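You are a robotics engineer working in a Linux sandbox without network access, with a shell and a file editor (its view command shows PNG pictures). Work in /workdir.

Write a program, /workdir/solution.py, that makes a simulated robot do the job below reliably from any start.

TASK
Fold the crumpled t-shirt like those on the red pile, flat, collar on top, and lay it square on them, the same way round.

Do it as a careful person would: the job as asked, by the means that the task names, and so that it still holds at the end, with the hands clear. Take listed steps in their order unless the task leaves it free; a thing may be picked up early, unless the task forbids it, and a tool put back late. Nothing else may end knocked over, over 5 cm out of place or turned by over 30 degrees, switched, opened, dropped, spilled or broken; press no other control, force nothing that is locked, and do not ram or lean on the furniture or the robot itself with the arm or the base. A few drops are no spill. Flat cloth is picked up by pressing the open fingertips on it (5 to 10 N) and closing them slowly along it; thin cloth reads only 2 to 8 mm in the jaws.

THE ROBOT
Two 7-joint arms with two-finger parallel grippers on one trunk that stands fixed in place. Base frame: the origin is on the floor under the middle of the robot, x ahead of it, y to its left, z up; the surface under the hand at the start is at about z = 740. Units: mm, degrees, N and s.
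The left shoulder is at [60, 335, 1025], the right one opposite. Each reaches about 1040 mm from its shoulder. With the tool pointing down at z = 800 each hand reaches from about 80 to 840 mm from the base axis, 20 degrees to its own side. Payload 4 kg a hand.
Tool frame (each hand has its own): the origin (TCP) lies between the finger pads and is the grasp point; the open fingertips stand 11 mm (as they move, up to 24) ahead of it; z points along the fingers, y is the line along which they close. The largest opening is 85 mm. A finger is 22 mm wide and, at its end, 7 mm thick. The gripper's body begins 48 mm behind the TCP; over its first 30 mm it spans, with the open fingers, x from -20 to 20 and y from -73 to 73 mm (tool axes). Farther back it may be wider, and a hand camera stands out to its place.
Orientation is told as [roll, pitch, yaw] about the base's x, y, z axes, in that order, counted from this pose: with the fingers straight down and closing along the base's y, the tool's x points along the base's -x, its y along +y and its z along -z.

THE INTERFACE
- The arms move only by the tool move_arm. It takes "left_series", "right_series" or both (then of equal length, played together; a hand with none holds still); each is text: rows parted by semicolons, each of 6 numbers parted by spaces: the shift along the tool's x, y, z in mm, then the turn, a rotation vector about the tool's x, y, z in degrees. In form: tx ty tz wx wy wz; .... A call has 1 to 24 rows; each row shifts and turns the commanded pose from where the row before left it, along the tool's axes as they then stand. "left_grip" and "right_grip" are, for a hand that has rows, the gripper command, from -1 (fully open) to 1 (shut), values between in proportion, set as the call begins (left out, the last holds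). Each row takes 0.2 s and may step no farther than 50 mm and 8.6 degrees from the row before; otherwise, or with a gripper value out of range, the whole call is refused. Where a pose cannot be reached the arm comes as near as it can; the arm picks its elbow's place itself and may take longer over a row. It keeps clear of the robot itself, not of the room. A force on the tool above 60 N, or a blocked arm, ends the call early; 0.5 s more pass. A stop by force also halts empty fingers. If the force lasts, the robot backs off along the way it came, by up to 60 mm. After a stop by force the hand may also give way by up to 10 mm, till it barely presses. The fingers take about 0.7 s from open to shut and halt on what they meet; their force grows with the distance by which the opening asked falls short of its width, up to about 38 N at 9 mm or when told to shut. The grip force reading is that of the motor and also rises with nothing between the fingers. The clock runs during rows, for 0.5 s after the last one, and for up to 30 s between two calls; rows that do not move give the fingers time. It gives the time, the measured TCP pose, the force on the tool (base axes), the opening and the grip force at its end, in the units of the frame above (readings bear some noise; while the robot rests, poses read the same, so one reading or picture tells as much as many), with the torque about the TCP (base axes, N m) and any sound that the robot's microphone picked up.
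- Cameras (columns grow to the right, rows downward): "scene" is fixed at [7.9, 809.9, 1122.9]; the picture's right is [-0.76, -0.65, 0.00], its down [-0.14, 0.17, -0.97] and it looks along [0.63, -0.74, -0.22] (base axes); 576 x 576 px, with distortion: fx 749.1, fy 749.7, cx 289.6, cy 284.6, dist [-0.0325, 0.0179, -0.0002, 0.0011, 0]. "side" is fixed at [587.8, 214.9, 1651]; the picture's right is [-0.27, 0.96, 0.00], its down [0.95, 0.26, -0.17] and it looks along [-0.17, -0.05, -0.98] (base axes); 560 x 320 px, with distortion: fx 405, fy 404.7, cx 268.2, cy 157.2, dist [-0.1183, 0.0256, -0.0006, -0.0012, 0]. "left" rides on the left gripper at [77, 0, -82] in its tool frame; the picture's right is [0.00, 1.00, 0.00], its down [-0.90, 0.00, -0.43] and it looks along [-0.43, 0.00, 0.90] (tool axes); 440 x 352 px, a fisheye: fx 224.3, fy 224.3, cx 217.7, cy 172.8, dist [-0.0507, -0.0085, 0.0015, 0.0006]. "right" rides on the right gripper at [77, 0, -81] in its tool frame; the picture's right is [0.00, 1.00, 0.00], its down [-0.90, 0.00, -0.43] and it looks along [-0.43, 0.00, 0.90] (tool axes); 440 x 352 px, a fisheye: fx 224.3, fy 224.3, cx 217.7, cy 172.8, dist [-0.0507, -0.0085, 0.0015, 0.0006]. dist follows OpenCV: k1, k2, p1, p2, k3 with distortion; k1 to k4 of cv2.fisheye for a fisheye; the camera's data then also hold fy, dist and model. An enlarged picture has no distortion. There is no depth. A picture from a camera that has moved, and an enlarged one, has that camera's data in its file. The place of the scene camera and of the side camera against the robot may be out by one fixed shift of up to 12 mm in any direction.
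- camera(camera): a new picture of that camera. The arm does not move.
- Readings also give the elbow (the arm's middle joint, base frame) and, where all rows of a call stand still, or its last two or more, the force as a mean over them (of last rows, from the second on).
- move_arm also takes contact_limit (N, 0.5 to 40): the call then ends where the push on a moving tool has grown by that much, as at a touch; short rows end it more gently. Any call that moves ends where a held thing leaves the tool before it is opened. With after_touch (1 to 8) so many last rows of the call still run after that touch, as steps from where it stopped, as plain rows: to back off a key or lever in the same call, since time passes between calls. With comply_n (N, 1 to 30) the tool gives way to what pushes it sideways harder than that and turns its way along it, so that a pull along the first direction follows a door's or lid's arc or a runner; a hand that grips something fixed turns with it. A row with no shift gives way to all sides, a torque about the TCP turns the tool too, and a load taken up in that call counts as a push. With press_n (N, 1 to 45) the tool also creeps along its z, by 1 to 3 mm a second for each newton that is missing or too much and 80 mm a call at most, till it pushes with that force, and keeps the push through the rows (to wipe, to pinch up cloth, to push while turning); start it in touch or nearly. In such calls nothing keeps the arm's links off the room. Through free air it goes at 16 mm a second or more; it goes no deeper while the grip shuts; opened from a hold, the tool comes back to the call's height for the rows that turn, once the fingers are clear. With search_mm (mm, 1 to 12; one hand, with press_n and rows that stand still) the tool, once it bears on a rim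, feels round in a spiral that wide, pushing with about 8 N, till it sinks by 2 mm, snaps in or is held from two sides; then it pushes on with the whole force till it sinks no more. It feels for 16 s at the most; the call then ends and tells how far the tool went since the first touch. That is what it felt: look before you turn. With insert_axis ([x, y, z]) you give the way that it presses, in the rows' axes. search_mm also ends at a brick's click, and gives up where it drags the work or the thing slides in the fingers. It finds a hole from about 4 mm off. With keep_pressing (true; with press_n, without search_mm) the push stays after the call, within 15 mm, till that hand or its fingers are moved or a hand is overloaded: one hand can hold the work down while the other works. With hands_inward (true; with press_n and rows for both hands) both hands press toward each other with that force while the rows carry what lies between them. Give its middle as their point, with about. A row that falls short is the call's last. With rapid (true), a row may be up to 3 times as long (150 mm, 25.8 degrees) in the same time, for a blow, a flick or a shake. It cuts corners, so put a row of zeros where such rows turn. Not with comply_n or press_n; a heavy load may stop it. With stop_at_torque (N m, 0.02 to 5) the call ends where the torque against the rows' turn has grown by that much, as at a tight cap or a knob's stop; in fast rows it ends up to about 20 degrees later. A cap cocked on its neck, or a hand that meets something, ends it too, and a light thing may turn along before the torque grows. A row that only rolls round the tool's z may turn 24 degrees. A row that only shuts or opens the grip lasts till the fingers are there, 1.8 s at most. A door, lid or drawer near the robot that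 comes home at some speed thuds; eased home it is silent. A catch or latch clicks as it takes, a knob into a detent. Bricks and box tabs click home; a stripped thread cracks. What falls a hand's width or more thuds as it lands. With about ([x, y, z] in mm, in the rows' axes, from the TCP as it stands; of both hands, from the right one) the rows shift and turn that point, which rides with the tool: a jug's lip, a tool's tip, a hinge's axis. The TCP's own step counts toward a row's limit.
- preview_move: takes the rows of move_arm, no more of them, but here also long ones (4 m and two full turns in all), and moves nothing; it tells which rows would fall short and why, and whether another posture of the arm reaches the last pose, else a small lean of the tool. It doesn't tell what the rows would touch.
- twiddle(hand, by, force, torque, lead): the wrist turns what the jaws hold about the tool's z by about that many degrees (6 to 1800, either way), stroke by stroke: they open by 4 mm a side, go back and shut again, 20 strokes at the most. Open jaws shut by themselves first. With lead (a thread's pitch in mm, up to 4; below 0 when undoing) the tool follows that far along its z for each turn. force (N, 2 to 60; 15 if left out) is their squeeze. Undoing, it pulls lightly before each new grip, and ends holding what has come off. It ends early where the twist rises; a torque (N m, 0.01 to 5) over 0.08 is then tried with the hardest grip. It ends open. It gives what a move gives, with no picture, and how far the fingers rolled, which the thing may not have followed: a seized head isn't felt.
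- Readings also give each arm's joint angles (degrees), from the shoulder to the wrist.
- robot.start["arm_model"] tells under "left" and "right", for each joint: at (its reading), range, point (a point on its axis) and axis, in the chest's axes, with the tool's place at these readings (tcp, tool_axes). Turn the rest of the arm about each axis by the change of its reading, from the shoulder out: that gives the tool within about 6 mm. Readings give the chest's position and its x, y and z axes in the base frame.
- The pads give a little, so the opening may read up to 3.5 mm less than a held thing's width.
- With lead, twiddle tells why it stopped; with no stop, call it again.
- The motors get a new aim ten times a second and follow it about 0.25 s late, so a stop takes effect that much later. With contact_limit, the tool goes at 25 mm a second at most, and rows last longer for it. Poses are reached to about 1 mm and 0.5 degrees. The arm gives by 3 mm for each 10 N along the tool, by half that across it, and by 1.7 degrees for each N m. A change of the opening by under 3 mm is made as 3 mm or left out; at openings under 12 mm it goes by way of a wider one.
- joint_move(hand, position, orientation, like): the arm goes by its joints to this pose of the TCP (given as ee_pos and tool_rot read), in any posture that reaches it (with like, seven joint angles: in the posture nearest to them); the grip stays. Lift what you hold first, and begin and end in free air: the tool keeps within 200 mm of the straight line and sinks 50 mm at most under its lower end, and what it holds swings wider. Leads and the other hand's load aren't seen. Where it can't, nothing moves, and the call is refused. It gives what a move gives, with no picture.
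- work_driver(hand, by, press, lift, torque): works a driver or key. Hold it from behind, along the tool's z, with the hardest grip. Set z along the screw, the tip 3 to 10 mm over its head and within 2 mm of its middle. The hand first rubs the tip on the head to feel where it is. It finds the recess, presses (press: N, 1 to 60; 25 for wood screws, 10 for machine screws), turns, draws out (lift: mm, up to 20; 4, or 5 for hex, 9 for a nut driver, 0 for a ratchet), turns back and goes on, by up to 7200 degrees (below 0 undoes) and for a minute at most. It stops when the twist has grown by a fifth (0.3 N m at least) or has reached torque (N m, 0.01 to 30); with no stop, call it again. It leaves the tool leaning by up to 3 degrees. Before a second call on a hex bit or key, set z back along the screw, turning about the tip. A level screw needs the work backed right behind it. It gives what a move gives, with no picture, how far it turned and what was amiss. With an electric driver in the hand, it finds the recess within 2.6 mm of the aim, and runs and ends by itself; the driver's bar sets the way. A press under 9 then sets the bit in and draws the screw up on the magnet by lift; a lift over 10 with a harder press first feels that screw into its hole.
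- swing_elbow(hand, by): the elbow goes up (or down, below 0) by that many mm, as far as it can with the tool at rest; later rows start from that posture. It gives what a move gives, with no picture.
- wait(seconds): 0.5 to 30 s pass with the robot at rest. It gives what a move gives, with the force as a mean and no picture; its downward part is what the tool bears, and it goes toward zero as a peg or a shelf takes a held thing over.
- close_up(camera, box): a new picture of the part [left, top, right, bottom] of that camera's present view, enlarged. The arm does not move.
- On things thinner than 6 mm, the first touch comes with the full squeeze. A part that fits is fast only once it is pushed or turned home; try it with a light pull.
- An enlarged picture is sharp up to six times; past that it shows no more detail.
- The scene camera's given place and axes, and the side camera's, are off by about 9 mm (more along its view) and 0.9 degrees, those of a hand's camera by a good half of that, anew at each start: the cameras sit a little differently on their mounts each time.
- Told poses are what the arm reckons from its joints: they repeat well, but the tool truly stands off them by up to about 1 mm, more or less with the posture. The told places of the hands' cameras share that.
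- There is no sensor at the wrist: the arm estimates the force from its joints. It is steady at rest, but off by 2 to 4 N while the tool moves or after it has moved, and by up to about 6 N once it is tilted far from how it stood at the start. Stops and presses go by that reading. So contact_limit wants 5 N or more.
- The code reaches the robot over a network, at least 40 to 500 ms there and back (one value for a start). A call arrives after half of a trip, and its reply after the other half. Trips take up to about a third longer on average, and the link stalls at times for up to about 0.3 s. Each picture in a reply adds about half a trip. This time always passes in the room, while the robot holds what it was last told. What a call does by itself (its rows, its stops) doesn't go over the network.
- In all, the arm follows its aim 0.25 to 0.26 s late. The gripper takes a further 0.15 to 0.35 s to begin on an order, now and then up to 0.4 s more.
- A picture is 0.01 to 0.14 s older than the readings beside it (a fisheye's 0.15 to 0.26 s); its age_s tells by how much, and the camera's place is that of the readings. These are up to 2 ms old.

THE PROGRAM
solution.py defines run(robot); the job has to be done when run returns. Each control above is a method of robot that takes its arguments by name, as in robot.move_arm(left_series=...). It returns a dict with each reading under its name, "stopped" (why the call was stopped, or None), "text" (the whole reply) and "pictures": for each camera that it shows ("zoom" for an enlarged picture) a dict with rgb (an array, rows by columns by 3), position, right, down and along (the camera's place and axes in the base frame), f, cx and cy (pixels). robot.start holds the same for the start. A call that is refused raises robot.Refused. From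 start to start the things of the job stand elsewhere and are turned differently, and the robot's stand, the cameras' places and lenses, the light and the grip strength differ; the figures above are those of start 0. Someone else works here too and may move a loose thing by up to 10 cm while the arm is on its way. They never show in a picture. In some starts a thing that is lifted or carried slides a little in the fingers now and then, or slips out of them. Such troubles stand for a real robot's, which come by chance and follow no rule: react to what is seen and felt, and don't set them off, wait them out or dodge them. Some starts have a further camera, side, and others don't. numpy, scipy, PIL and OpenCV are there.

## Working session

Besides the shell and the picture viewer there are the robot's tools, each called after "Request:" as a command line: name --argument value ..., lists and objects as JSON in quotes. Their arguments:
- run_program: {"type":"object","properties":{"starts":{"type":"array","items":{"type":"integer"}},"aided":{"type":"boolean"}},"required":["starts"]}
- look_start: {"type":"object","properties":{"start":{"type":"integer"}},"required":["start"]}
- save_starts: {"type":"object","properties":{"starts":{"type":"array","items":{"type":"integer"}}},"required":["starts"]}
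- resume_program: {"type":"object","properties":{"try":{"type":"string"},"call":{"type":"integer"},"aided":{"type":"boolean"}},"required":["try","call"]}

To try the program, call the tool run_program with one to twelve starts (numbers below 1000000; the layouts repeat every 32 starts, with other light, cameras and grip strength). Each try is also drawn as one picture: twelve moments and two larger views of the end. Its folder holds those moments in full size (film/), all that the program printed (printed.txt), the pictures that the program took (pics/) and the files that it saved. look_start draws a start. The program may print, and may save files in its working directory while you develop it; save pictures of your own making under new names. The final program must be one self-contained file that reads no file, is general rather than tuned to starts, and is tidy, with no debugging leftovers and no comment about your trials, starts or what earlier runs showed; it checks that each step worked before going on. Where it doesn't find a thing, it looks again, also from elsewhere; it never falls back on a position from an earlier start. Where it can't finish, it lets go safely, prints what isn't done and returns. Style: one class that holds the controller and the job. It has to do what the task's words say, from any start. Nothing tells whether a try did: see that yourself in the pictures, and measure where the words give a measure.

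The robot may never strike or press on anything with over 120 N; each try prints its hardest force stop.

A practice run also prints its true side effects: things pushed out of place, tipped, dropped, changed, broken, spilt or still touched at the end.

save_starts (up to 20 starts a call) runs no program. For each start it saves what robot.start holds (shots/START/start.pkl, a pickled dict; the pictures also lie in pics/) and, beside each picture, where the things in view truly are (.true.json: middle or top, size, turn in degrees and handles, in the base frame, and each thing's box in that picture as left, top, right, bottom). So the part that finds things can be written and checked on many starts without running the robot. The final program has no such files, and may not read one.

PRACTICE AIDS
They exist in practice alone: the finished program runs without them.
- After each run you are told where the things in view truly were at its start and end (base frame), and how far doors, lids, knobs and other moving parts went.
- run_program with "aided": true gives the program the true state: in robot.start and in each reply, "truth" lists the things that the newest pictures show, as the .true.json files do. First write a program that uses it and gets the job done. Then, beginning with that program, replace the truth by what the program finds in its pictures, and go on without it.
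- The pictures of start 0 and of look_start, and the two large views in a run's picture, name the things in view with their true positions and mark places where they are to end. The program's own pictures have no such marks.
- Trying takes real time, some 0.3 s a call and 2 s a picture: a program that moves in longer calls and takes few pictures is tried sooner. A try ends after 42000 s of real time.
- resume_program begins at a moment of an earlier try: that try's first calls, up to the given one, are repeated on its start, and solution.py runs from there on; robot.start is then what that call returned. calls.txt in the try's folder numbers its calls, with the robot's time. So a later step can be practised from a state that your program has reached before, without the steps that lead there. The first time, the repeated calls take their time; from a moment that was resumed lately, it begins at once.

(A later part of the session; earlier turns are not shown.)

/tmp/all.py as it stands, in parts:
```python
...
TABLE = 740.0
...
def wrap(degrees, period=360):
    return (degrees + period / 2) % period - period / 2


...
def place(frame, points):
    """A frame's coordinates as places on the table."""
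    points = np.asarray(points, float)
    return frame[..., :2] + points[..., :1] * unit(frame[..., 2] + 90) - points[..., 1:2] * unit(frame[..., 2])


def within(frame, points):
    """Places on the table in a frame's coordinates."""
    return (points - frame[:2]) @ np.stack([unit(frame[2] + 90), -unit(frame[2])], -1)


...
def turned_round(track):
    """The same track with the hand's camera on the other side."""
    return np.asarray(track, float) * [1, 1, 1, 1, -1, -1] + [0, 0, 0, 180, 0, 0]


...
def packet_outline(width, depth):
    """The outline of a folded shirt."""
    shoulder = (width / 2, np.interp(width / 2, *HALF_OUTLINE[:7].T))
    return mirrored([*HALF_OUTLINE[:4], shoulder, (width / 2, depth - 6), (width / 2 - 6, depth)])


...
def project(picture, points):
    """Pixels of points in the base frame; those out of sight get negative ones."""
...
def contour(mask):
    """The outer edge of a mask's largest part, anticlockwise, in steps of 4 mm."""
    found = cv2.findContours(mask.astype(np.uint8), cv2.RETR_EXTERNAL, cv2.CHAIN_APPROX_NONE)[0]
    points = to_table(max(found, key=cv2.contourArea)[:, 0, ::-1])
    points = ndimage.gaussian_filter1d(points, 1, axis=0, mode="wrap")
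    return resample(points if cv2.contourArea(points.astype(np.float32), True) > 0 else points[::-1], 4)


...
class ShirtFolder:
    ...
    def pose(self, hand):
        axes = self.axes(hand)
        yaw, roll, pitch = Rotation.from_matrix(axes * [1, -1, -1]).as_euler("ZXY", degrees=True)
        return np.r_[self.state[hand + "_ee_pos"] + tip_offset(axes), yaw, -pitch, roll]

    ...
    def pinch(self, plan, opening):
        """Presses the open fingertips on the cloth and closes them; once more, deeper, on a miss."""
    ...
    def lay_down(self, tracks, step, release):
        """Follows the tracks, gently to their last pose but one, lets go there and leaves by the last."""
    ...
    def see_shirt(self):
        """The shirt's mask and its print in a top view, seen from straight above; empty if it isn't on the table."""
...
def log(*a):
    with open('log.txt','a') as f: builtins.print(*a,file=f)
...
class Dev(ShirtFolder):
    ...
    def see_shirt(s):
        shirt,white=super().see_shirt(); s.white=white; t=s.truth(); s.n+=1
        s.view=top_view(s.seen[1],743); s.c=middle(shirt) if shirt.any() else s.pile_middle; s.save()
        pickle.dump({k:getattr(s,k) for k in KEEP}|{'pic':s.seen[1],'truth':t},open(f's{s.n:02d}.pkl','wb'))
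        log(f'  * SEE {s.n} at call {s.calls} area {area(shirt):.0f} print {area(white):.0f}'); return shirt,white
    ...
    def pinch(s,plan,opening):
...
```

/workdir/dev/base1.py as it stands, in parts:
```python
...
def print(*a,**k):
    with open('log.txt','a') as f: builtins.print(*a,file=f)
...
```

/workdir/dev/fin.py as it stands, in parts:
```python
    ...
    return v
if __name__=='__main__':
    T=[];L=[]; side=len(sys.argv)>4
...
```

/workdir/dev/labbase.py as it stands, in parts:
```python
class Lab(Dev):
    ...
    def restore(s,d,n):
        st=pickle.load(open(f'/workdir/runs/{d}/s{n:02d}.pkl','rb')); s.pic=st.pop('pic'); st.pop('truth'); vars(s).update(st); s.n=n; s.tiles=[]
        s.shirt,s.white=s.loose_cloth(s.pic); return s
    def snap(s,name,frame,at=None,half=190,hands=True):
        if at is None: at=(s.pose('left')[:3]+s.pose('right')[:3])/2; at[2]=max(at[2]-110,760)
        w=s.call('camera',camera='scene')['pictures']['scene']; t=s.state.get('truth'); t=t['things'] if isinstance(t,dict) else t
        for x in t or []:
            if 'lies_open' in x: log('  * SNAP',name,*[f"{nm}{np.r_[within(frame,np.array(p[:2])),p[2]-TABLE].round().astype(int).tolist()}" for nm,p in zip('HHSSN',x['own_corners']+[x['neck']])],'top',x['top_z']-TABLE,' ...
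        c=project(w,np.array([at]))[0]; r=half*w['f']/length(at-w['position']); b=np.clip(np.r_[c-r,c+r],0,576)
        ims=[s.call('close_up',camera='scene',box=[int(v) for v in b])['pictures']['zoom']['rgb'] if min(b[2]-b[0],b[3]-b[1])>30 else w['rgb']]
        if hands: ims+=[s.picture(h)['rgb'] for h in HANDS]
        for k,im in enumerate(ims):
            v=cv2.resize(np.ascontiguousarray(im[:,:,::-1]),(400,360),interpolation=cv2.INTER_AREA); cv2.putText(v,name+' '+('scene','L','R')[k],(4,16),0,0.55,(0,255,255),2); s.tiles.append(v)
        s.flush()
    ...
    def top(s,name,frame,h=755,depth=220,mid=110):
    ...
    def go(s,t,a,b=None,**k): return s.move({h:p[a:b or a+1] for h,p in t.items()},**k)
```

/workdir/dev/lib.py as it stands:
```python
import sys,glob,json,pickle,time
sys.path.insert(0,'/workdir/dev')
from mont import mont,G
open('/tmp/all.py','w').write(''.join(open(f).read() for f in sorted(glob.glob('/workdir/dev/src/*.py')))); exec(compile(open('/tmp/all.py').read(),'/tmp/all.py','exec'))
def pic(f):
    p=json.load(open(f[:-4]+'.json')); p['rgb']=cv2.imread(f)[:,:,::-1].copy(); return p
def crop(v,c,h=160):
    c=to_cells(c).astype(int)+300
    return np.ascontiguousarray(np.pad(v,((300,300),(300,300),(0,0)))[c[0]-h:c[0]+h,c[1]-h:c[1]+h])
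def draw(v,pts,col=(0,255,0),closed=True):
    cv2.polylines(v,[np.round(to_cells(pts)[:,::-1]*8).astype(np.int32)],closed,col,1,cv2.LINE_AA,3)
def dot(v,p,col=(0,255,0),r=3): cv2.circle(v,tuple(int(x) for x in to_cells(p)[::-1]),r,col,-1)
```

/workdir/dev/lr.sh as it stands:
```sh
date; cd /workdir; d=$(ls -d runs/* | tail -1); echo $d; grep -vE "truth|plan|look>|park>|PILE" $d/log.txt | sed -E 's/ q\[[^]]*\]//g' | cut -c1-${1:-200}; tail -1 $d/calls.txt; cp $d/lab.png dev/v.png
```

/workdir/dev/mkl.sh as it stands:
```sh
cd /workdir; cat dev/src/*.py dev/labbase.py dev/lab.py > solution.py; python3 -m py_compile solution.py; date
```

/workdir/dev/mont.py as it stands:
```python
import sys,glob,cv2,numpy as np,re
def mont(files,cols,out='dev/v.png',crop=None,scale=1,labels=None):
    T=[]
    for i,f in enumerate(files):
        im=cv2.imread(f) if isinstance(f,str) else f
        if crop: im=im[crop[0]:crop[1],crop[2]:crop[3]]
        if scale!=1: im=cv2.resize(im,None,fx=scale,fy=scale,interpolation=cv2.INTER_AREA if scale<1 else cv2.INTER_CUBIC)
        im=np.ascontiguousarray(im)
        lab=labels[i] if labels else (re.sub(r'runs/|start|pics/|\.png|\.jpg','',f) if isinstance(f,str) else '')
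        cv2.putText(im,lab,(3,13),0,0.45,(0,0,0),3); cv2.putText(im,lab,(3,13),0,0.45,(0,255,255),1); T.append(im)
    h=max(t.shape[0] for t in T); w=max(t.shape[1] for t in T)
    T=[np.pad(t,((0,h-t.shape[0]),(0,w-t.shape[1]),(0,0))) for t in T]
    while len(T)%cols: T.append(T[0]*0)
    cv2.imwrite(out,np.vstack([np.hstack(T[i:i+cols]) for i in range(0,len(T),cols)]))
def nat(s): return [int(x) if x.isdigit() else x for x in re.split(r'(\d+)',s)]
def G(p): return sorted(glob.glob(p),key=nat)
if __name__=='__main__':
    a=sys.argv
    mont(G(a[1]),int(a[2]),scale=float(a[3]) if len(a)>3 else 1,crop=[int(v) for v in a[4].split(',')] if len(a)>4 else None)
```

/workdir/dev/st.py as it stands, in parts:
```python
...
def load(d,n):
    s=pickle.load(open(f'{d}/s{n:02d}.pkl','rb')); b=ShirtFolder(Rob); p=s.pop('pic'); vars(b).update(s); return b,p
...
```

```bash
sh /workdir/dev/lr.sh
```

```text
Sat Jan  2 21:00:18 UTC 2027
runs/024_start16
  * TOP strip H[18, 439, 3] H[-78, 413, 1] S[80, 89, 1] S[-31, 97, 7] N[-3, 11, 2] top 29.0
  * OP half [0. 0. 0.]
[    8] #156 t=398.3 pinch>pinch>travel 6r  L[544,167,829,106,-6,0] F[0.6,2.4,1.7] w70.4 R[579,56,828,-72,-6,0] F[-0.9,1.6,1.2] w69.9
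[   10] #158 t=400.6 pinch>pinch 1r  L[545,166,794,108,-6,0] F[2.3,2.9,1.7] w70.4 R[581,56,793,-72,-6,0] F[-0.5,1.3,1.3] w69.9
[   31] #159 t=403.8 pinch>pinch>touch_down 6r  L[545,167,739,108,-6,0] F[1.7,0.9,1.9] w70.4 R[581,56,739,-72,-6,0] F[-0.4,1.3,1.6] w69.9
[  172] #160 t=409.7 pinch>pinch>grip 1r  L[546,167,744,108,-6,0] F[-0.7,1.8,8.8] w8.1 R[582,57,744,-72,-6,1] F[0.4,2.1,7.5] w7.6
  * SNAP pinched H[22, 407, 2] H[-76, 388, 1] S[81, 119, 2] S[-31, 127, 6] N[-1, 41, 2] top 37.0 w 8.1 7.6
[  254] #163 t=412.9 go 5r  L[644,199,875,108,-6,-15] F[0.8,1.0,1.5] w7.1 R[680,87,874,-72,-6,14] F[0.2,1.1,0.4] w7.1
  * SNAP rise H[19, 209, 2] H[-76, 195, 1] S[57, 130, 3] S[-39, 104, 31] N[1, 25, 2] top 167.0 w 7.1 7.1
[  339] #166 t=417.0 go 4r  L[733,228,937,108,-6,-35] F[0.5,2.5,-0.4] w7.1 R[770,118,939,-72,-6,35] F[0.9,1.9,1.3] w7.1
  * SNAP peak H[27, 41, 10] H[-62, 31, 25] S[32, 25, 47] S[-41, 15, 93] N[2, -5, 20] top 228.0 w 7.1 7.1
[  420] #171 t=421.7 go 3r  L[644,199,935,108,-6,-30] F[1.9,1.2,1.2] w7.1 R[680,89,933,-72,-6,30] F[0.1,1.4,1.4] w7.1
  * SNAP back H[36, 137, 6] H[-58, 127, 19] S[31, 124, 41] S[-40, 111, 85] N[6, 93, 15] top 224.0 w 7.1 7.1
[  469] #174 t=424.6 go 4r  L[550,167,890,108,-6,-20] F[1.4,2.9,0.7] w7.1 R[585,58,891,-72,-6,20] F[0.2,1.2,1.9] w7.1
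  * SNAP back2 H[24, 160, 2] H[-54, 172, 3] S[26, 186, 10] S[-43, 198, 41] N[3, 136, 2] top 181.0 w 7.1 7.1
[  513] #177 t=427.7 lay_down 4r  L[473,144,791,108,-6,-20] F[2.1,1.6,1.8] w7.1 R[509,32,790,-72,-6,20] F[-0.1,1.2,1.1] w7.1
[  561] #178 t=430.9 lay_down 3r  L[444,133,750,109,-6,-35] F[3.6,2.9,3.0] w7.1 R[479,23,748,-72,-6,35] F[0.8,1.0,3.0] w7.1
[  608] #179 t=433.5 lay_down>grip 1r  L[444,133,750,109,-6,-35] F[1.2,1.1,-0.5] w23.9 R[479,23,748,-72,-6,35] F[0.5,0.7,1.9] w23.9
[  628] #180 t=435.4 lay_down 2r  L[422,126,808,108,-6,-24] F[1.3,2.2,-0.3] w23.9 R[458,16,810,-72,-6,25] F[0.0,0.7,1.6] w23.9
  * TOP packet H[33, 53, 2] H[-56, 67, 3] S[31, 81, 9] S[-51, 111, 16] N[-2, 40, 2] top 41.0
  * SNAP packet H[33, 163, 2] H[-56, 177, 3] S[31, 191, 9] S[-51, 221, 16] N[-2, 150, 2] top 41.0 w 85.1 85.1
  * PARKED 186
186 444.3 s move_arm
```

View /workdir/dev/v.png

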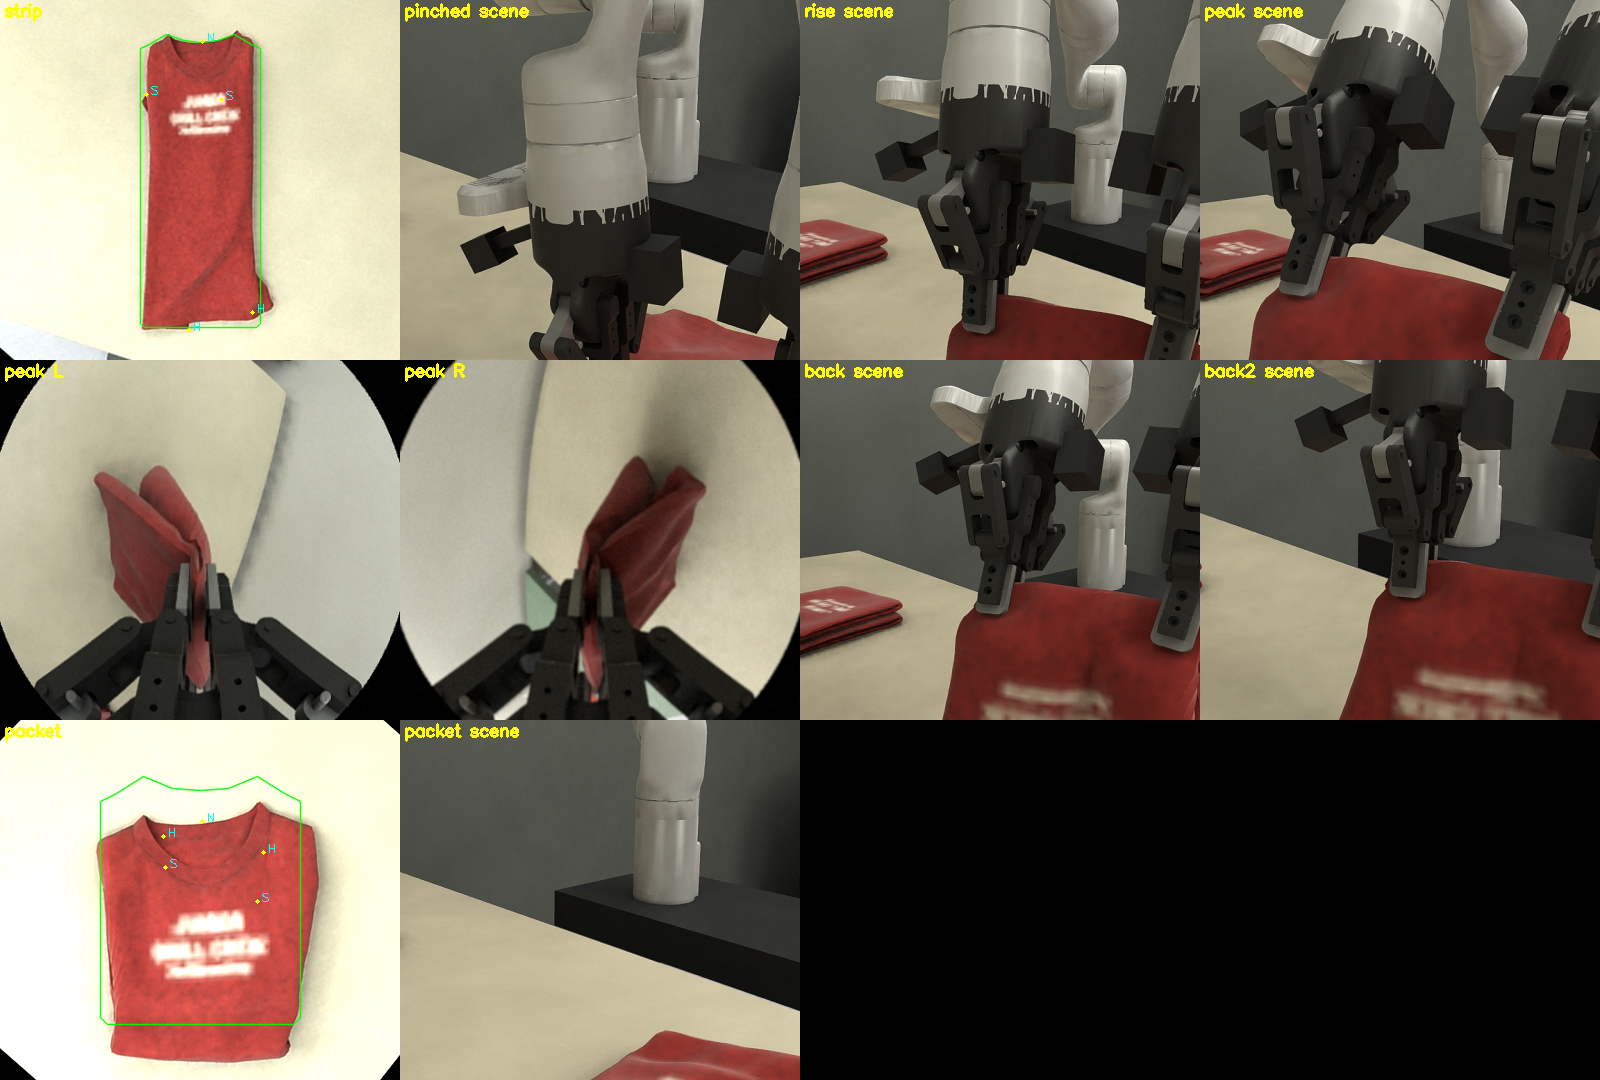

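```bash
cd /workdir && cat > dev/lab.py <<'EOF'
@guarded
def run(robot):
    s=Lab(robot).restore('020_start16',9); f=np.array([777.7,175.7,18.]); f=np.r_[place(f,(5,0)),f[2]]
    shirt,white=s.see_shirt(); e=within(f,contour(shirt)); end=e[:,1].max(); row=e[np.abs(e[:,1]-end+20)<8]; cx=(row[:,0].min()+row[:,0].max())/2; log('edge',end,cx,e[:,1].min())
    g=s.pile; top=s.pile_top+6-TABLE; fold=s.pile_size[1]+6
    path=[(f,cx,end-18,95,20),(f,cx,end-18,6,20),(f,cx,end-90,150,10),(f,cx,end-150,top+255,10),(g,0,-35,top+250,10),(g,0,-35,top+205,10),(g,0,fold-80,top+50,20),(g,0,fold-14,top+8,35),(g,0,fold+10,top+60,25)]
    t={'right':turned_round([(*place(a,(x,d)),TABLE+z,a[2]+90,0,-l) for a,x,d,z,l in path])}
    s.pinch(t,55); s.snap('pinched',f,s.pose('right')[:3])
    s.go(t,2,4,step=35); s.snap('hang',np.r_[s.pose('right')[:2],f[2]])
    s.go(t,4,6,step=35); s.snap('over',g)
    s.lay_down({h:p[6:] for h,p in t.items()},35,24)
    s.top('packet',g,s.pile_top+15); s.snap('packet',g,np.r_[s.pile_middle,790],hands=False)
EOF
sh dev/mkl.sh
```

```text
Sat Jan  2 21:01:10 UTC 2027
```

Request:
resume_program --try "024_start16" --call 186 --aided true

```text
start 16: the program ran to its end; ended at 494 s after 31 calls; force stops 0; side effects: none; picture: runs/025_start16/film.png
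truly, at the start (base frame, mm): red kids t-shirt middle [535.0, -185.0, 766.0], its own corners (two of the hem, then the upper outer ends) [[554.0, -185.0, 741.0], [501.0, -144.0, 741.0], [467.0, -119.0, 745.0], [623.0, -229.0, 741.0]], the middle of its top edge [492.0, -78.0, 741.0], 24% lying open; folded kids t-shirt middle [599.0, -455.0, 771.0], turned -80.0 degrees; folded kids t-shirt middle [610.0, -443.0, 750.0], turned -82.0 degrees
truly, at the end (base frame, mm): red kids t-shirt middle [583.0, -453.0, 799.0], its own corners (two of the hem, then the upper outer ends) [[674.0, -397.0, 790.0], [682.0, -474.0, 784.0], [659.0, -403.0, 806.0], [629.0, -494.0, 804.0]], the middle of its top edge [681.0, -435.0, 793.0], 24% lying open; folded kids t-shirt middle [599.0, -455.0, 771.0], turned -80.0 degrees
```

```bash
sh /workdir/dev/lr.sh
```

```text
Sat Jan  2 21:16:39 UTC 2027
runs/025_start16
  * SEE 10 at call 154 area 38396 print 4300
edge 363.801955417654 -0.1908892090897325 134.13996616333318
  * OP half [0. 0. 0.]
[    8] #156 t=455.5 pinch>pinch>travel 6r  L[428,581,1020,30,0,0] F[1.4,2.0,2.3] w55.2 R[448,73,834,-72,0,20] F[-0.3,0.9,1.2] w55.2
[   10] #158 t=457.8 pinch>pinch 1r  R[448,74,798,-72,0,20] F[-0.3,1.4,1.1] w55.2
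[   19] #159 t=460.9 pinch>pinch>touch_down 6r  R[447,73,746,-72,0,20] F[-0.1,0.9,1.4] w55.2
[   51] #160 t=464.1 pinch>pinch>grip 1r  R[447,74,746,-72,0,20] F[0.5,1.5,3.2] w4.8
  * SNAP pinched H[33, 166, 2] H[-56, 179, 4] S[31, 195, 9] S[-49, 229, 16] N[-2, 158, 2] top 42.0 w 55.2 4.8
[  120] #165 t=469.6 go 10r  R[574,115,1036,-72,0,10] F[0.8,0.9,1.0] w4.8
  * SNAP hang H[24, -7, 102] H[-32, 0, 104] S[39, -18, 132] S[-46, -13, 174] N[2, -28, 111] top 326.0 w 55.2 4.8
[  196] #169 t=476.2 go 19r  R[741,-429,987,-80,0,10] F[1.2,1.1,0.4] w4.8
  * SNAP over H[25, -46, 53] H[-31, -35, 54] S[36, -52, 79] S[-47, -45, 126] N[0, -62, 61] top 277.0 w 55.2 4.8
[  273] #174 t=481.2 lay_down 7r  R[564,-460,833,-80,0,20] F[0.3,0.8,2.2] w4.8
[  365] #175 t=485.4 lay_down 3r  R[500,-470,789,-80,0,35] F[0.6,3.0,1.7] w4.8
[  394] #176 t=486.9 lay_down>grip 1r  R[500,-470,789,-80,0,35] F[-0.4,1.9,2.4] w23.7
[  415] #177 t=488.2 lay_down 2r  R[476,-475,842,-80,0,25] F[0.2,1.8,2.6] w23.7
  * TOP packet H[43, 27, 50] H[-34, 32, 44] S[39, 43, 66] S[-45, 88, 64] N[4, 27, 53] top 82.0
  * SNAP packet H[43, 27, 50] H[-34, 32, 44] S[39, 43, 66] S[-45, 88, 64] N[4, 27, 53] top 82.0 w 85.1 84.9
217 493.2 s close_up
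```

View /workdir/dev/v.png

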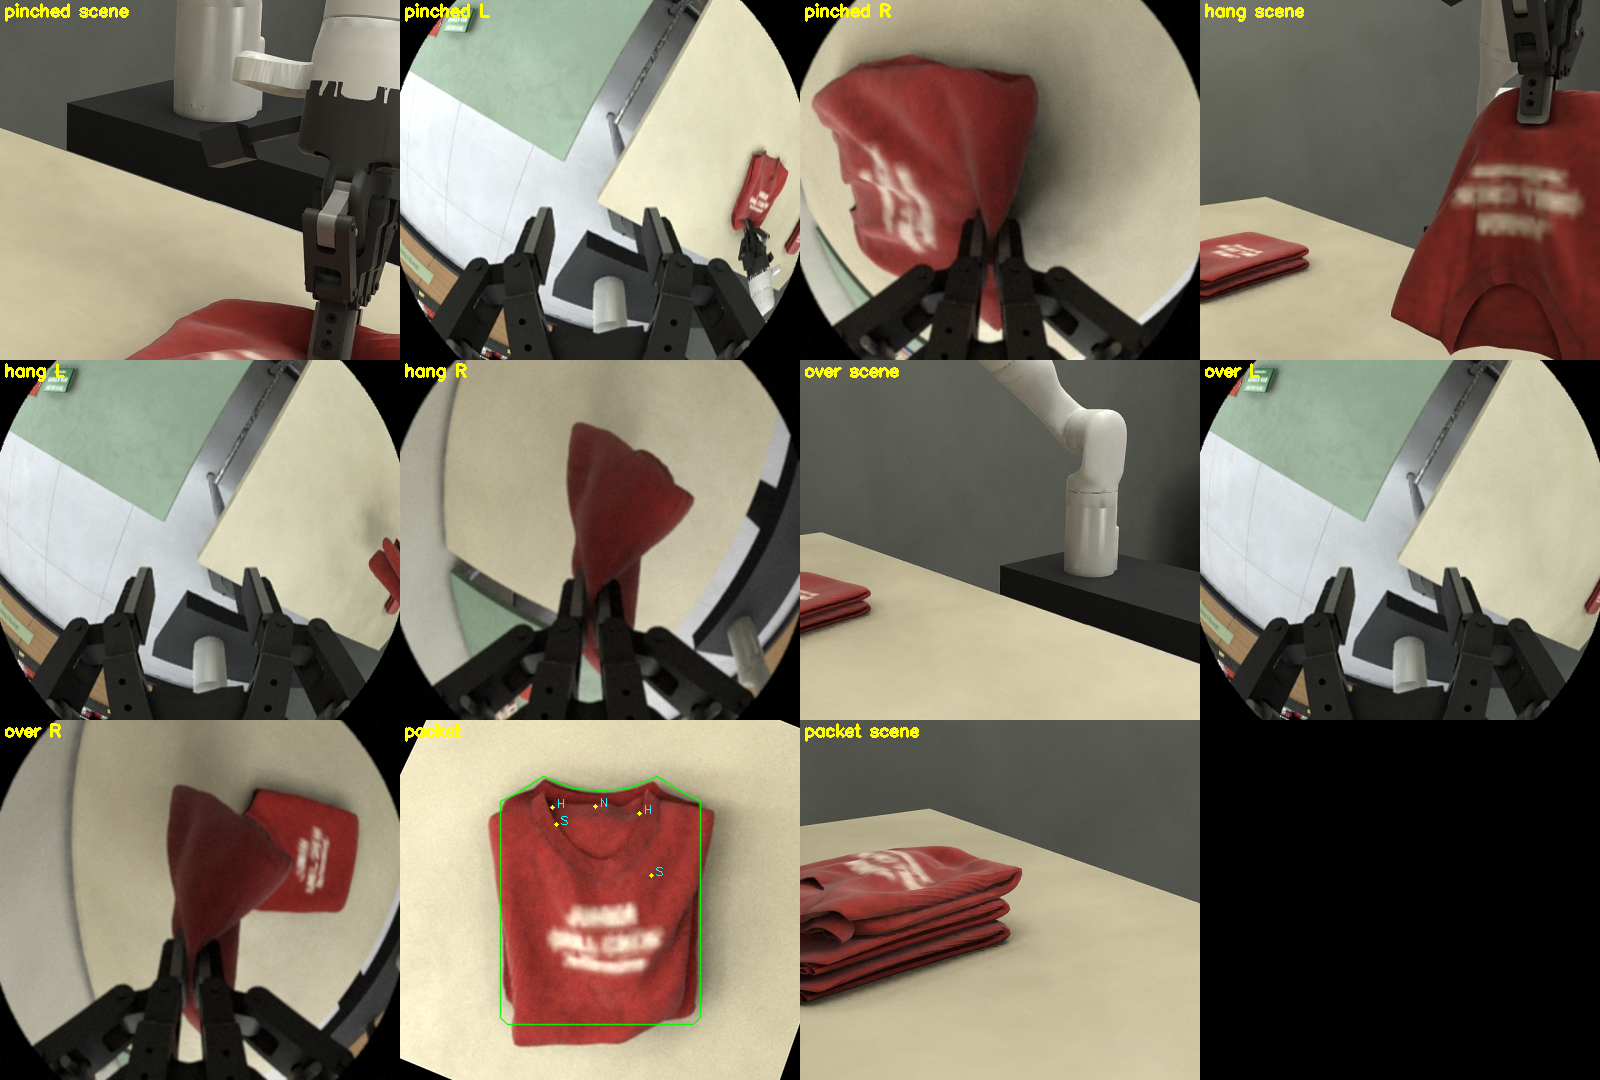

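```bash
cd /workdir && cat > dev/tk.py <<'EOF'
from lib import *
import re
def sview(s,fr,t,g=1.45,W=200,H=340,mid=217):
    I=np.indices((H,W)); P=place(fr,np.dstack([(W/2-I[1])*g,mid+(I[0]-H/2)*g]))
    px=project(s['pic'],np.dstack([P,np.full((H,W),748)])).astype(np.float32); v=cv2.convertScaleAbs(cv2.remap(np.ascontiguousarray(s['pic']['rgb'][:,:,::-1]),px[...,0],px[...,1],cv2.INTER_CUBIC),alpha=1.3)
    q=lambda o:np.c_[W/2-o[:,0]/g,H/2+(o[:,1]-mid)/g].round().astype(np.int32)
    cv2.polylines(v,[q(packet_outline(170,435 if mid>150 else 220))],True,(0,255,0),1,cv2.LINE_AA)
    if t:
        for nm,p in zip('HHSSN',t['own_corners']+[t['neck']]):
            a=tuple(int(k) for k in q(within(fr,np.array([p[:2]])))[0]); cv2.circle(v,a,2,(0,255,255),-1); cv2.putText(v,nm,(a[0]+3,a[1]),0,0.35,(255,255,0),1)
    return v
def poses(l): return {m[0]:(np.array(eval(m[1]),float),float(m[2])) for m in re.findall(r'([LR])(\[[-\d,]+\]) F\[[^]]*\] w([\d.]+)',l)}
if __name__=='__main__':
  T=[];L=[]
  for d in G(sys.argv[1]):
    op=None
    for l in open(d+'/log.txt'):
        if '* OP' in l: op=l.split()[2]; P=[]
        elif op=='tuck' and 'pinch>grip' in l: P=[poses(l)]
        elif op=='tuck' and 'lay_down>grip' in l: P.append(poses(l))
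        elif '* SEE' in l: n=int(l.split()[2])
        elif '* fit' in l and op=='tuck' and len(P)==2:
            fr=np.array(re.search(r'\[([^]]*)\]',l).group(1).split(),float); lines=eval(re.search(r'\{[^}]*\}',l).group(0)); s=pickle.load(open(f'{d}/s{n:02d}.pkl','rb')); t=s['truth']; op=None
            if not lines or not t: continue
            pr=re.findall(r'\[([^]]*)\]',l)[-1].split()
            c=np.array([within(fr,np.array(p[:2])) for p in t['own_corners']+[t['neck']]]).round().astype(int)
            hs=sorted(P[0],key=lambda h:within(fr,P[0][h][0][:2])[1])
            print(d[9:],n,lines,'H',c[:2,0],'S',c[2:4,0],'N',c[4,0],*[f"| {h} yaw{wrap(P[0][h][0][3]-fr[2],180):.0f}>{wrap(P[1][h][0][3]-fr[2],180):.0f} p{P[0][h][0][4]:.0f}>{P[1][h][0][4]:.0f} r{abs(P[1][h][0][5]):.0f} w{P[0][h][1]}" for h in hs])
            if len(lines)==2: T.append(sview(s,np.r_[place(fr,((lines[1]-lines[-1])/2,0)),fr[2]],t)); L.append(f'{d[14:]}/{n}')
  mont(T,9,labels=L,scale=1)
EOF
python3 dev/tk.py 'runs/020_*'
```

```text
start13 30 {-1: 69} H [165   5] S [ 82 208] N -9 | R yaw-1>-1 p0>3 r30 w3.9 | L yaw-1>-1 p-1>-8 r31 w2.7
start14 15 {1: 78} H [  13 -150] S [-240  -67] N 3 | R yaw0>0 p-1>1 r30 w3.1 | L yaw0>0 p12>5 r30 w2.7
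start15 9 {-1: 77} H [165 -16] S [ 78 170] N -7 | L yaw-1>-3 p-6>2 r27 w3.9 | R yaw-11>-13 p20>8 r21 w3.9
start15 10 {-1: -193, 1: 95} H [34 22] S [ 90 -43] N 0 | L yaw-8>-2 p29>4 r33 w3.9 | R yaw-4>-4 p-8>-7 r4 w3.6
start15 24 {-1: 69} H [138  -8] S [ 57 204] N -1 | L yaw3>-1 p-11>3 r28 w3.9 | R yaw-2>1 p-2>-9 r21 w2.9
start15 25 {-1: 62, 1: 94} H [32 -8] S [50  2] N -1 | L yaw-2>-0 p19>8 r32 w3.6 | R yaw-6>-4 p-4>-6 r1 w4.7
start16 8 {-1: 79} H [157 -64] S [ 69 239] N 4 | L yaw22>16 p-9>-46 r20 w2.3 | R yaw1>-2 p2>5 r29 w2.3
start16 9 {-1: 73, 1: 83} H [ 23 -73] S [ 85 -26] N 2 | L yaw-1>-1 p1>-5 r30 w3.7 | R yaw-1>-1 p0>0 r30 w3.2
start16 15 {-1: 78} H [155 -15] S [ 70 138] N -13 | L yaw-0>-11 p7>46 r20 w3.9 | R yaw-0>1 p1>9 r25 w3.2
start16 16 {-1: 76, 1: 85} H [27 -2] S [75 -5] N -6 | L yaw1>1 p2>1 r30 w3.9 | R yaw1>1 p0>0 r30 w3.7
start16 24 {-1: 71} H [143 -10] S [ 87 180] N 2 | R yaw1>-2 p-9>1 r31 w3.9 | L yaw1>0 p3>10 r28 w2.8
start16 25 {-1: 79, 1: 79} H [ 26 -10] S [ -5 -10] N 2 | L yaw-3>-0 p-5>0 r29 w2.8 | R yaw-0>-0 p0>-1 r30 w3.2
start18 8 {-1: 76} H [148   0] S [ 61 232] N -3 | L yaw-1>-4 p2>9 r31 w2.7 | R yaw0>2 p-2>-12 r22 w2.1
start18 9 {-1: 89, 1: 74} H [10  3] S [ 41 -23] N -1 | L yaw-0>1 p1>7 r30 w4.5 | R yaw-0>-8 p1>-2 r18 w2.7
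start18 21 {-1: 83} H [151 -35] S [ 52 100] N -1 | L yaw-2>-6 p4>32 r47 w3.3 | R yaw-2>-5 p1>13 r28 w3.3
start18 22 {-1: 87, 1: 75} H [  2 -29] S [-24  -8] N 1 | L yaw-0>-0 p0>1 r31 w3.3 | R yaw-0>-0 p1>1 r26 w2.7
start18 31 {-1: 77} H [152  10] S [ 24 176] N 4 | L yaw-2>-3 p-12>1 r28 w3.3 | R yaw-2>-2 p-2>-1 r27 w3.6
start18 32 {-1: 97, 1: 78} H [ 36 -29] S [ -6 -42] N -2 | L yaw-1>-1 p2>4 r30 w3.9 | R yaw-9>-8 p1>4 r13 w3.6
start19 18 {-1: 73} H [154 -38] S [ 77 241] N 6 | L yaw-1>-8 p5>34 r46 w4.3 | R yaw-1>-1 p1>4 r30 w5.0
start19 19 {-1: 77, 1: 77} H [ 33 -37] S [86 -3] N 2 | L yaw-2>-1 p0>0 r30 w3.6 | R yaw-1>-2 p0>0 r30 w5.0
start19 30 {-1: 74} H [158 -50] S [ 76 239] N -2 | L yaw-0>-5 p6>37 r35 w4.0 | R yaw-33>-37 p0>4 r11 w4.0
start19 31 {-1: 79, 1: 76} H [ 19 -51] S [ 85 -15] N -6 | L yaw-0>1 p2>1 r30 w3.3 | R yaw-0>-0 p0>0 r30 w3.6
start20 14 {-1: 77} H [156 -10] S [ 51 238] N 0 | R yaw12>0 p39>30 r48 w3.2 | L yaw-3>-3 p16>-6 r19 w4.4
start20 22 {-1: 75} H [158 -19] S [ 77 214] N -1 | L yaw1>-9 p27>37 r21 w3.6 | R yaw-29>-31 p-14>-1 r30 w3.6
start20 23 {-1: 74, 1: 81} H [27 -1] S [ 40 -58] N 2 | L yaw-5>1 p14>5 r32 w3.6 | R yaw-0>-1 p9>-2 r12 w3.6
start21 11 {1: 78} H [  25 -157] S [-177  -71] N 2 | R yaw1>-2 p2>26 r34 w4.1 | L yaw1>1 p1>0 r30 w3.2
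start21 12 {1: 86, -1: 71} H [ 29 -14] S [13 27] N 5 | R yaw0>0 p2>6 r30 w3.5 | L yaw0>1 p1>0 r27 w2.7
start21 21 {1: 71} H [  11 -155] S [-235  -56] N 6 | R yaw0>9 p2>26 r48 w4.1 | L yaw0>3 p2>4 r38 w4.1
start21 22 {1: 66, -1: 91} H [ -4 -30] S [-2 -3] N -2 | R yaw0>-1 p1>6 r29 w3.5 | L yaw0>0 p0>0 r29 w4.1
start22 12 {-1: 82} H [149 -13] S [ 77 231] N -9 | R yaw-1>-1 p-5>3 r30 w4.0 | L yaw-1>-1 p0>0 r30 w3.1
start22 13 {-1: 76, 1: 84} H [29  0] S [ 92 -22] N -1 | L yaw-11>2 p7>1 r34 w4.0 | R yaw10>1 p-18>-1 r9 w3.6
start22 24 {-1: 78} H [135 -13] S [ 75 208] N -1 | R yaw-0>1 p4>1 r34 w4.0 | L yaw2>2 p-6>-13 r23 w2.7
start22 25 {-1: 77, 1: 88} H [ 18 -16] S [30 -9] N -2 | L yaw0>1 p2>1 r30 w4.0 | R yaw1>1 p0>0 r30 w4.0
start23 17 {-1: 67} H [159 -29] S [ 69 177] N -1 | R yaw0>0 p3>4 r34 w4.0 | L yaw-3>2 p2>-9 r25 w3.6
start23 18 {-1: 65, 1: 90} H [ 30 -17] S [ 4 -1] N -1 | L yaw-0>-0 p9>0 r30 w3.6 | R yaw-0>-1 p-1>-1 r30 w3.1
start23 33 {-1: 64} H [161  -5] S [ 42 242] N -6 | R yaw-40>-41 p-27>-5 r37 w3.1 | L yaw-0>-2 p-44>-29 r25 w4.4
start23 34 {-1: 63, 1: 85} H [20  9] S [52 16] N 6 | L yaw-2>1 p2>1 r31 w4.4 | R yaw1>2 p-1>-2 r29 w4.0
```

View /workdir/dev/v.png

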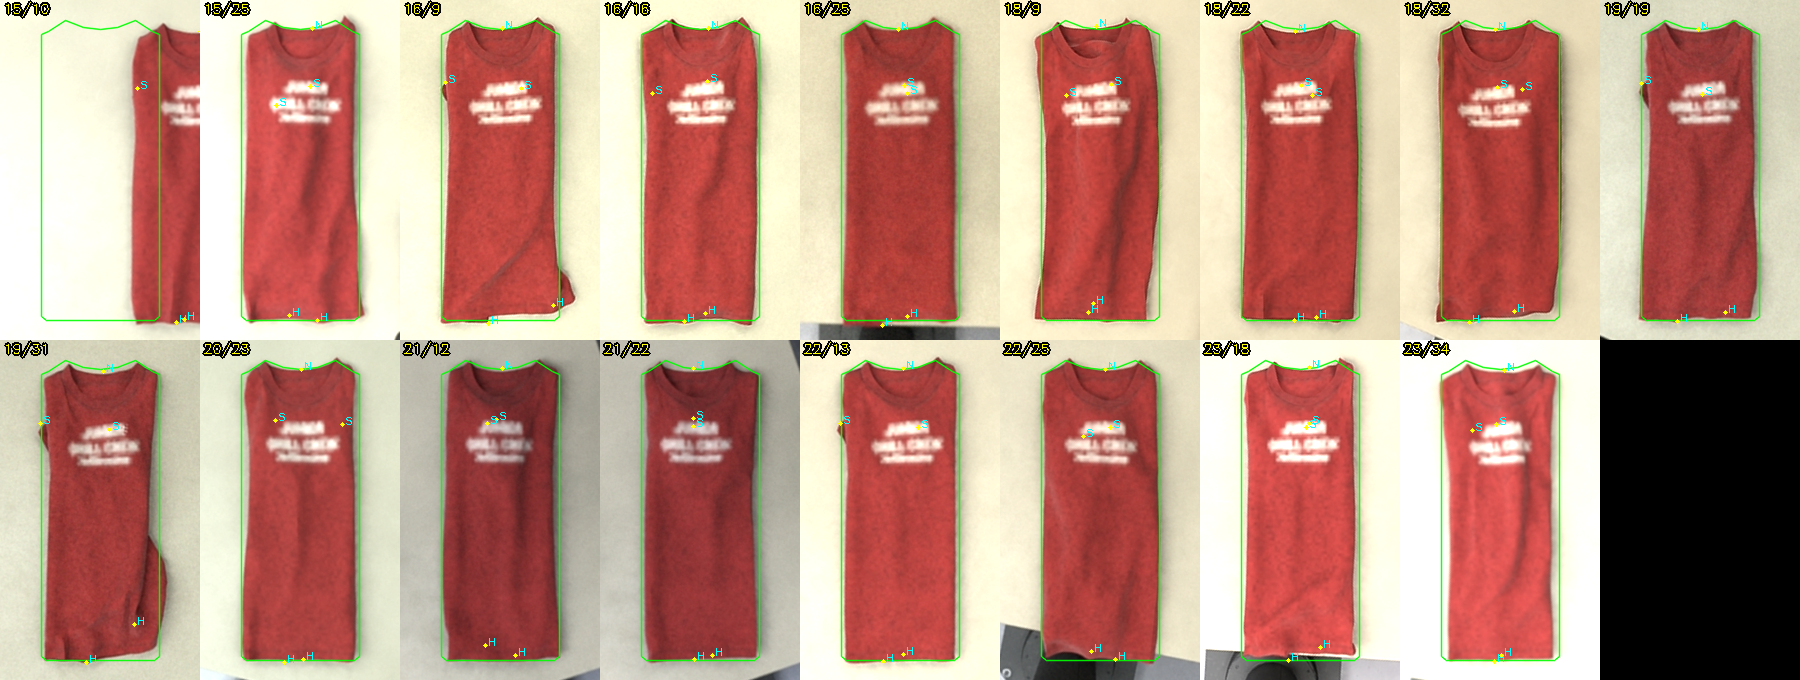

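```bash
cd /workdir && grep -vE "truth" runs/020_start12/log.txt | awk '/OP shoulders/{p=1} p' | sed -n 14,34p | cut -c1-300; echo; grep -vE "truth" runs/020_start20/log.txt | awk '/trouble the arm stopped in row 2/{p=1} {a[NR]=$0} p&&!q{q=NR} END{for(i=q-5;i<q+28;i++)print a[i]}' | cut -c1-260; grep -h "truth" runs/020_start20/log.txt | tail -2 | cut -c1-200; python3 -c "
import pickle,glob
for s in (12,14,20): print(s,pickle.load(open(f'runs/020_start{s}/s01.pkl','rb'))['edges'].tolist())"
```

```text
  * SEE 7 at call 122 area 139468 print 3456
  * fit [716.5  92.7   5.9] {} body [ 1.6  3.6  7.7 12.9] print 3456 [ -4.9 129.6]
  * fit [716.6  93.2   6. ] {} body [ 1.7  3.6  7.9 13.1] print 3456 [ -5.1 129.6]
      plan ['left', 'right'] 0.6 0.1
      plan ['right', 'left'] 1267.1 11.1
      plan ['left', 'right'] 7.8 0.8
      plan ['right', 'left'] 3.5 0.2
      plan ['left', 'right'] 20.5 0.4
      plan ['right', 'left'] 429.5 6.7
      plan ['left', 'right'] 5.4 0.3
      plan ['right', 'left'] 3.3 0.1
  * OP tuck [654.  80.  10.]
[ 2069] #123 t=286.2 pinch>park>travel 6r  L[433,618,1019,30,0,0] F[0.9,0.7,-2.0] w85.1 q[-6,28,53,79,-22,83,28] R[430,-621,1021,-30,0,0] F[-0.2,1.9,0.5] w85.1 q[-4,29,56,80,-24,84,30]
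[ 2072] #124 t=291.1 pinch>pinch>travel 6r  L[311,-12,836,7,-1,0] F[3.8,0.9,-1.8] w30.4 q[50,30,-4,106,2,46,-62] R[681,9,830,6,0,0] F[0.1,1.5,0.5] w30.4 q[35,69,36,26,-33,89,-15]
      ! left hand out of reach, approached as far as the arm can: row 6 (row 6: the arm would meet the other arm; short by 19.0 mm and 1.0 degrees)
  * trouble the left hand fell short
[ 2073] #125 t=292.4 recover>let_go>grip 1r  L[311,-12,836,7,-1,0] F[3.8,0.9,-1.8] w45.2 q[50,30,-4,106,2,46,-62] R[681,9,830,6,0,0] F[0.1,1.5,0.5] w45.5 q[35,69,36,26,-33,89,-15]
[ 2073] #126 t=293.4 recover>let_go>rise 2r  L[311,-12,890,7,-1,0] F[2.0,0.5,-1.6] w45.2 q[49,24,-5,102,1,54,-61]
[ 2074] #127 t=294.6 recover>let_go>rise 2r  R[680,9,889,6,0,0] F[0.1,0.5,0.7] w45.5 q[32,70,35,11,-33,101,-19]
[ 2077] #128 t=299.2 let_go>park>travel 6r  L[433,619,1019,30,0,0] F[2.8,-1.0,-2.8] w45.2 q[-20,24,27,79,-11,80,17] R[431,-620,1019,-30,0,0] F[0.7,0.5,1.1] w45.5 q[-4,29,56,80,-24,84,30]
[ 2079] #129 t=302.2 look>look>travel 8r  L[458,94,1181,-31,18,0] F[-0.5,0.1,-3.0] w85.1 q[25,7,-7,72,1,83,0] R[431,-620,1020,-30,0,0] F[-0.3,1.8,0.5] w85.1 q[-4,29,56,80,-24,84,30]

[ 7726] #412 t=1114.3 hang_and_lay>pinch>pinch 1r  L[834,321,793,30,12,0] F[1.9,-0.6,-0.1] w31.6 q[5,74,12,21,-6,77,-31] R[636,63,792,45,1,0] F[6.0,0.4,1.3] w32.4 q[25,70,-38,36,36,80,-1]
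[ 7746] #413 t=1117.2 pinch>pinch>touch_down 6r  L[835,320,744,29,12,0] F[-1.7,-1.0,7.4] w32.0 q[5,76,12,24,-6,70,-32] R[636,61,742,45,1,0] F[3.0,1.8,1.1] w32.4 q[24,73,-39,39,39,74,-3]
[ 7830] #414 t=1122.9 pinch>pinch>grip 1r  L[836,319,745,29,12,0] F[-0.9,-0.7,4.9] w3.6 q[5,76,12,23,-6,71,-32] R[637,61,743,45,2,0] F[2.1,-0.4,2.4] w4.8 q[24,73,-39,40,39,74,-3]
[ 7878] #415 t=1127.5 open_out>spread>hang_and_lay 15r  L[449,266,1099,67,7,-4] F[1.6,0.5,-0.1] w3.2 q[29,7,17,86,4,83,-80] R[449,-45,1101,82,3,-3] F[3.4,-0.2,-2.1] w4.4 q[5,29,-57,66,25,92,27]
[ 7900] #416 t=1129.9 open_out>spread>hang_and_lay 2r stopped in row 2 (right hand): the held thing left the tool; the commanded pose is now the L[449,311,1102,67,7,-4] F[1.6,-1.4,-0.7] w3.2 q[25,5,19,87,4,82,-73] R[449,-91,1102,82,3,-3] F[3.1,-0.4,-1.0] w0.0 
  * trouble the arm stopped in row 2 (right hand): the held thing left the tool; the commanded pose is now the measured one
[ 7913] #417 t=1131.6 recover>let_go>grip 1r  R[449,-91,1102,82,3,-3] F[3.1,-0.4,-1.0] w45.2 q[-3,25,-58,71,22,91,32]
[ 7942] #418 t=1135.3 recover>let_go>unwind 0r  R[430,-620,1021,-30,0,0] F[2.8,-0.7,-0.8] w45.2 q[-35,22,4,78,-2,79,10]
[ 7960] #419 t=1137.8 recover>let_go>grip 1r  L[448,311,1101,67,7,-4] F[2.3,0.0,-0.2] w44.8 q[25,5,19,87,4,82,-73]
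[ 7963] #420 t=1140.8 let_go>park>travel 4r  L[430,618,1020,30,0,0] F[0.8,0.3,0.0] w44.8 q[-56,25,-28,78,12,80,-2] R[430,-621,1019,-30,0,0] F[5.2,0.1,-1.5] w45.2 q[-36,23,4,79,-2,79,10]
[ 7965] #421 t=1144.0 look>look>travel 8r  L[612,161,1180,-18,31,0] F[1.7,-1.8,-2.0] w84.8 q[-15,18,-47,70,19,67,-12] R[430,-620,1020,-30,0,0] F[2.4,0.4,-0.6] w85.2 q[-35,23,4,78,-2,79,10]
[ 7968] #424 t=1147.4 look>look>travel 8r  L[430,620,1018,30,0,0] F[1.4,0.3,0.6] w84.8 q[-56,25,-28,78,12,80,-2] R[634,-428,1178,-9,27,0] F[2.8,1.7,-0.3] w85.2 q[-13,17,-6,64,2,72,-1]
[ 7971] #427 t=1149.8 look>look>travel 4r  L[430,620,1020,30,0,0] F[0.7,1.9,-0.8] w84.8 q[-56,25,-28,78,12,80,-2] R[621,-185,1180,15,29,0] F[2.6,-2.4,-1.5] w85.2 q[4,15,-15,67,6,69,-4]
[ 7974] #430 t=1152.8 look>look>travel 6r  L[620,188,1177,-15,29,0] F[0.8,0.1,-3.0] w84.8 q[-15,20,-45,66,20,71,-12] R[431,-621,1017,-30,0,0] F[2.9,0.1,-1.1] w85.2 q[-33,23,8,78,-3,79,11]
[ 7976] #433 t=1155.2 look>look>travel 4r  L[632,433,1180,9,28,0] F[1.1,-1.2,-1.0] w84.8 q[-34,20,-38,64,17,73,-9] R[431,-620,1021,-30,0,0] F[3.8,-1.6,-0.6] w85.2 q[-33,23,8,78,-3,80,11]
  * SEE 28 at call 435 area 0 print 0
      plan ['right'] 70.2 6.6
      plan ['right'] 5.8 0.3
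  * OP take_back [538. 305.  90.]
[ 7979] #436 t=1158.8 pinch>park>travel 4r  L[431,618,1021,30,0,0] F[1.9,-0.2,-0.7] w84.8 q[-56,25,-29,78,12,80,-3] R[429,-620,1019,-30,0,0] F[4.0,0.3,-0.3] w85.2 q[-33,22,8,79,-3,79,10]
[ 7981] #437 t=1162.0 pinch>pinch>travel 6r  L[429,621,1019,30,0,0] F[1.9,-0.1,-0.5] w32.4 q[-56,25,-29,78,12,80,-2] R[755,-271,870,6,0,1] F[3.1,0.2,-1.3] w32.4 q[4,65,-2,25,1,90,1]
[ 7982] #439 t=1163.5 draw_out>pinch>pinch 1r  R[756,-272,834,7,-3,0] F[1.9,0.3,-0.2] w32.4 q[4,73,-1,14,1,96,2]
[ 7984] #440 t=1166.5 pinch>pinch>touch_down 6r  R[756,-273,776,7,-3,0] F[2.9,-0.5,2.2] w32.4 q[4,73,-2,23,2,86,2]
[ 7993] #441 t=1172.2 pinch>pinch>grip 1r  R[757,-273,778,7,-3,0] F[1.6,-1.5,3.8] w0.0 q[4,73,-2,24,2,86,2]
[ 7995] #442 t=1173.6 draw_out>pinch>pinch 1r  R[755,-272,796,7,-3,0] F[2.1,-0.3,-1.7] w32.0 q[5,73,-1,20,2,90,2]
[ 7996] #443 t=1175.2 pinch>pinch>touch_down 3r  R[756,-272,778,7,-3,0] F[1.7,0.4,2.9] w32.0 q[4,73,-2,23,1,87,2]
[ 7998] #444 t=1176.5 pinch>pinch>grip 1r  R[756,-272,778,7,-3,0] F[2.2,-0.2,3.0] w0.0 q[4,73,-2,23,1,86,2]
[ 8001] #445 t=1178.0 pinch>pinch>grip 1r  R[756,-271,777,7,-3,0] F[4.1,0.3,2.6] w32.0 q[4,73,-2,24,1,86,2]
  * trouble a pinch missed the cloth
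[ 8003] #446 t=1179.3 recover>let_go>grip 1r  L[429,621,1020,30,0,0] F[0.6,-0.4,-1.4] w45.6 q[-57,25,-29,78,12,79,-2] R[755,-272,776,7,-3,0] F[-0.3,3.1,1.2] w44.8 q[4,73,-2,25,1,85,2]
[ 8005] #447 t=1181.4 recover>let_go>rise 3r  R[754,-272,880,7,-2,0] F[3.1,-0.8,-1.7] w44.8 q[5,74,3,2,-2,106,2]
      ! right hand out of reach, approached as far as the arm can: row 3 (row 3: joint 4 at its end (1 is at the shoulder); short by 10.0 mm and 0.0 degrees)
[ 8008] #448 t=1186.0 let_go>park>travel 4r  L[429,620,1020,30,0,0] F[1.4,-0.1,-1.4] w45.6 q[-57,25,-29,78,12,80,-2] R[432,-620,1019,-30,0,0] F[2.0,-0.3,-1.0] w44.8 q[-30,23,13,79,-5,79,13]
   truth {'centre': [400.0, 326.0, 17.0], 'corners': [[278.0, 278.0, 29.0], [420.0, 192.0, 4.0], [617.0, 333.0, 8.0], [315.0, 408.0, 11.0]], 'top_z': 61.0, 'own_corners': [[486.0, 307.0, 4.0], [493.0,
   truth {'centre': [400.0, 326.0, 17.0], 'corners': [[278.0, 278.0, 29.0], [420.0, 192.0, 4.0], [617.0, 333.0, 8.0], [315.0, 408.0, 11.0]], 'top_z': 61.0, 'own_corners': [[486.0, 307.0, 4.0], [493.0,
12 [[230.0, -846.0], [1026.0, 644.0]]
14 [[196.0, -444.0], [964.0, 1054.0]]
20 [[434.0, -750.0], [1090.0, 756.0]]
```

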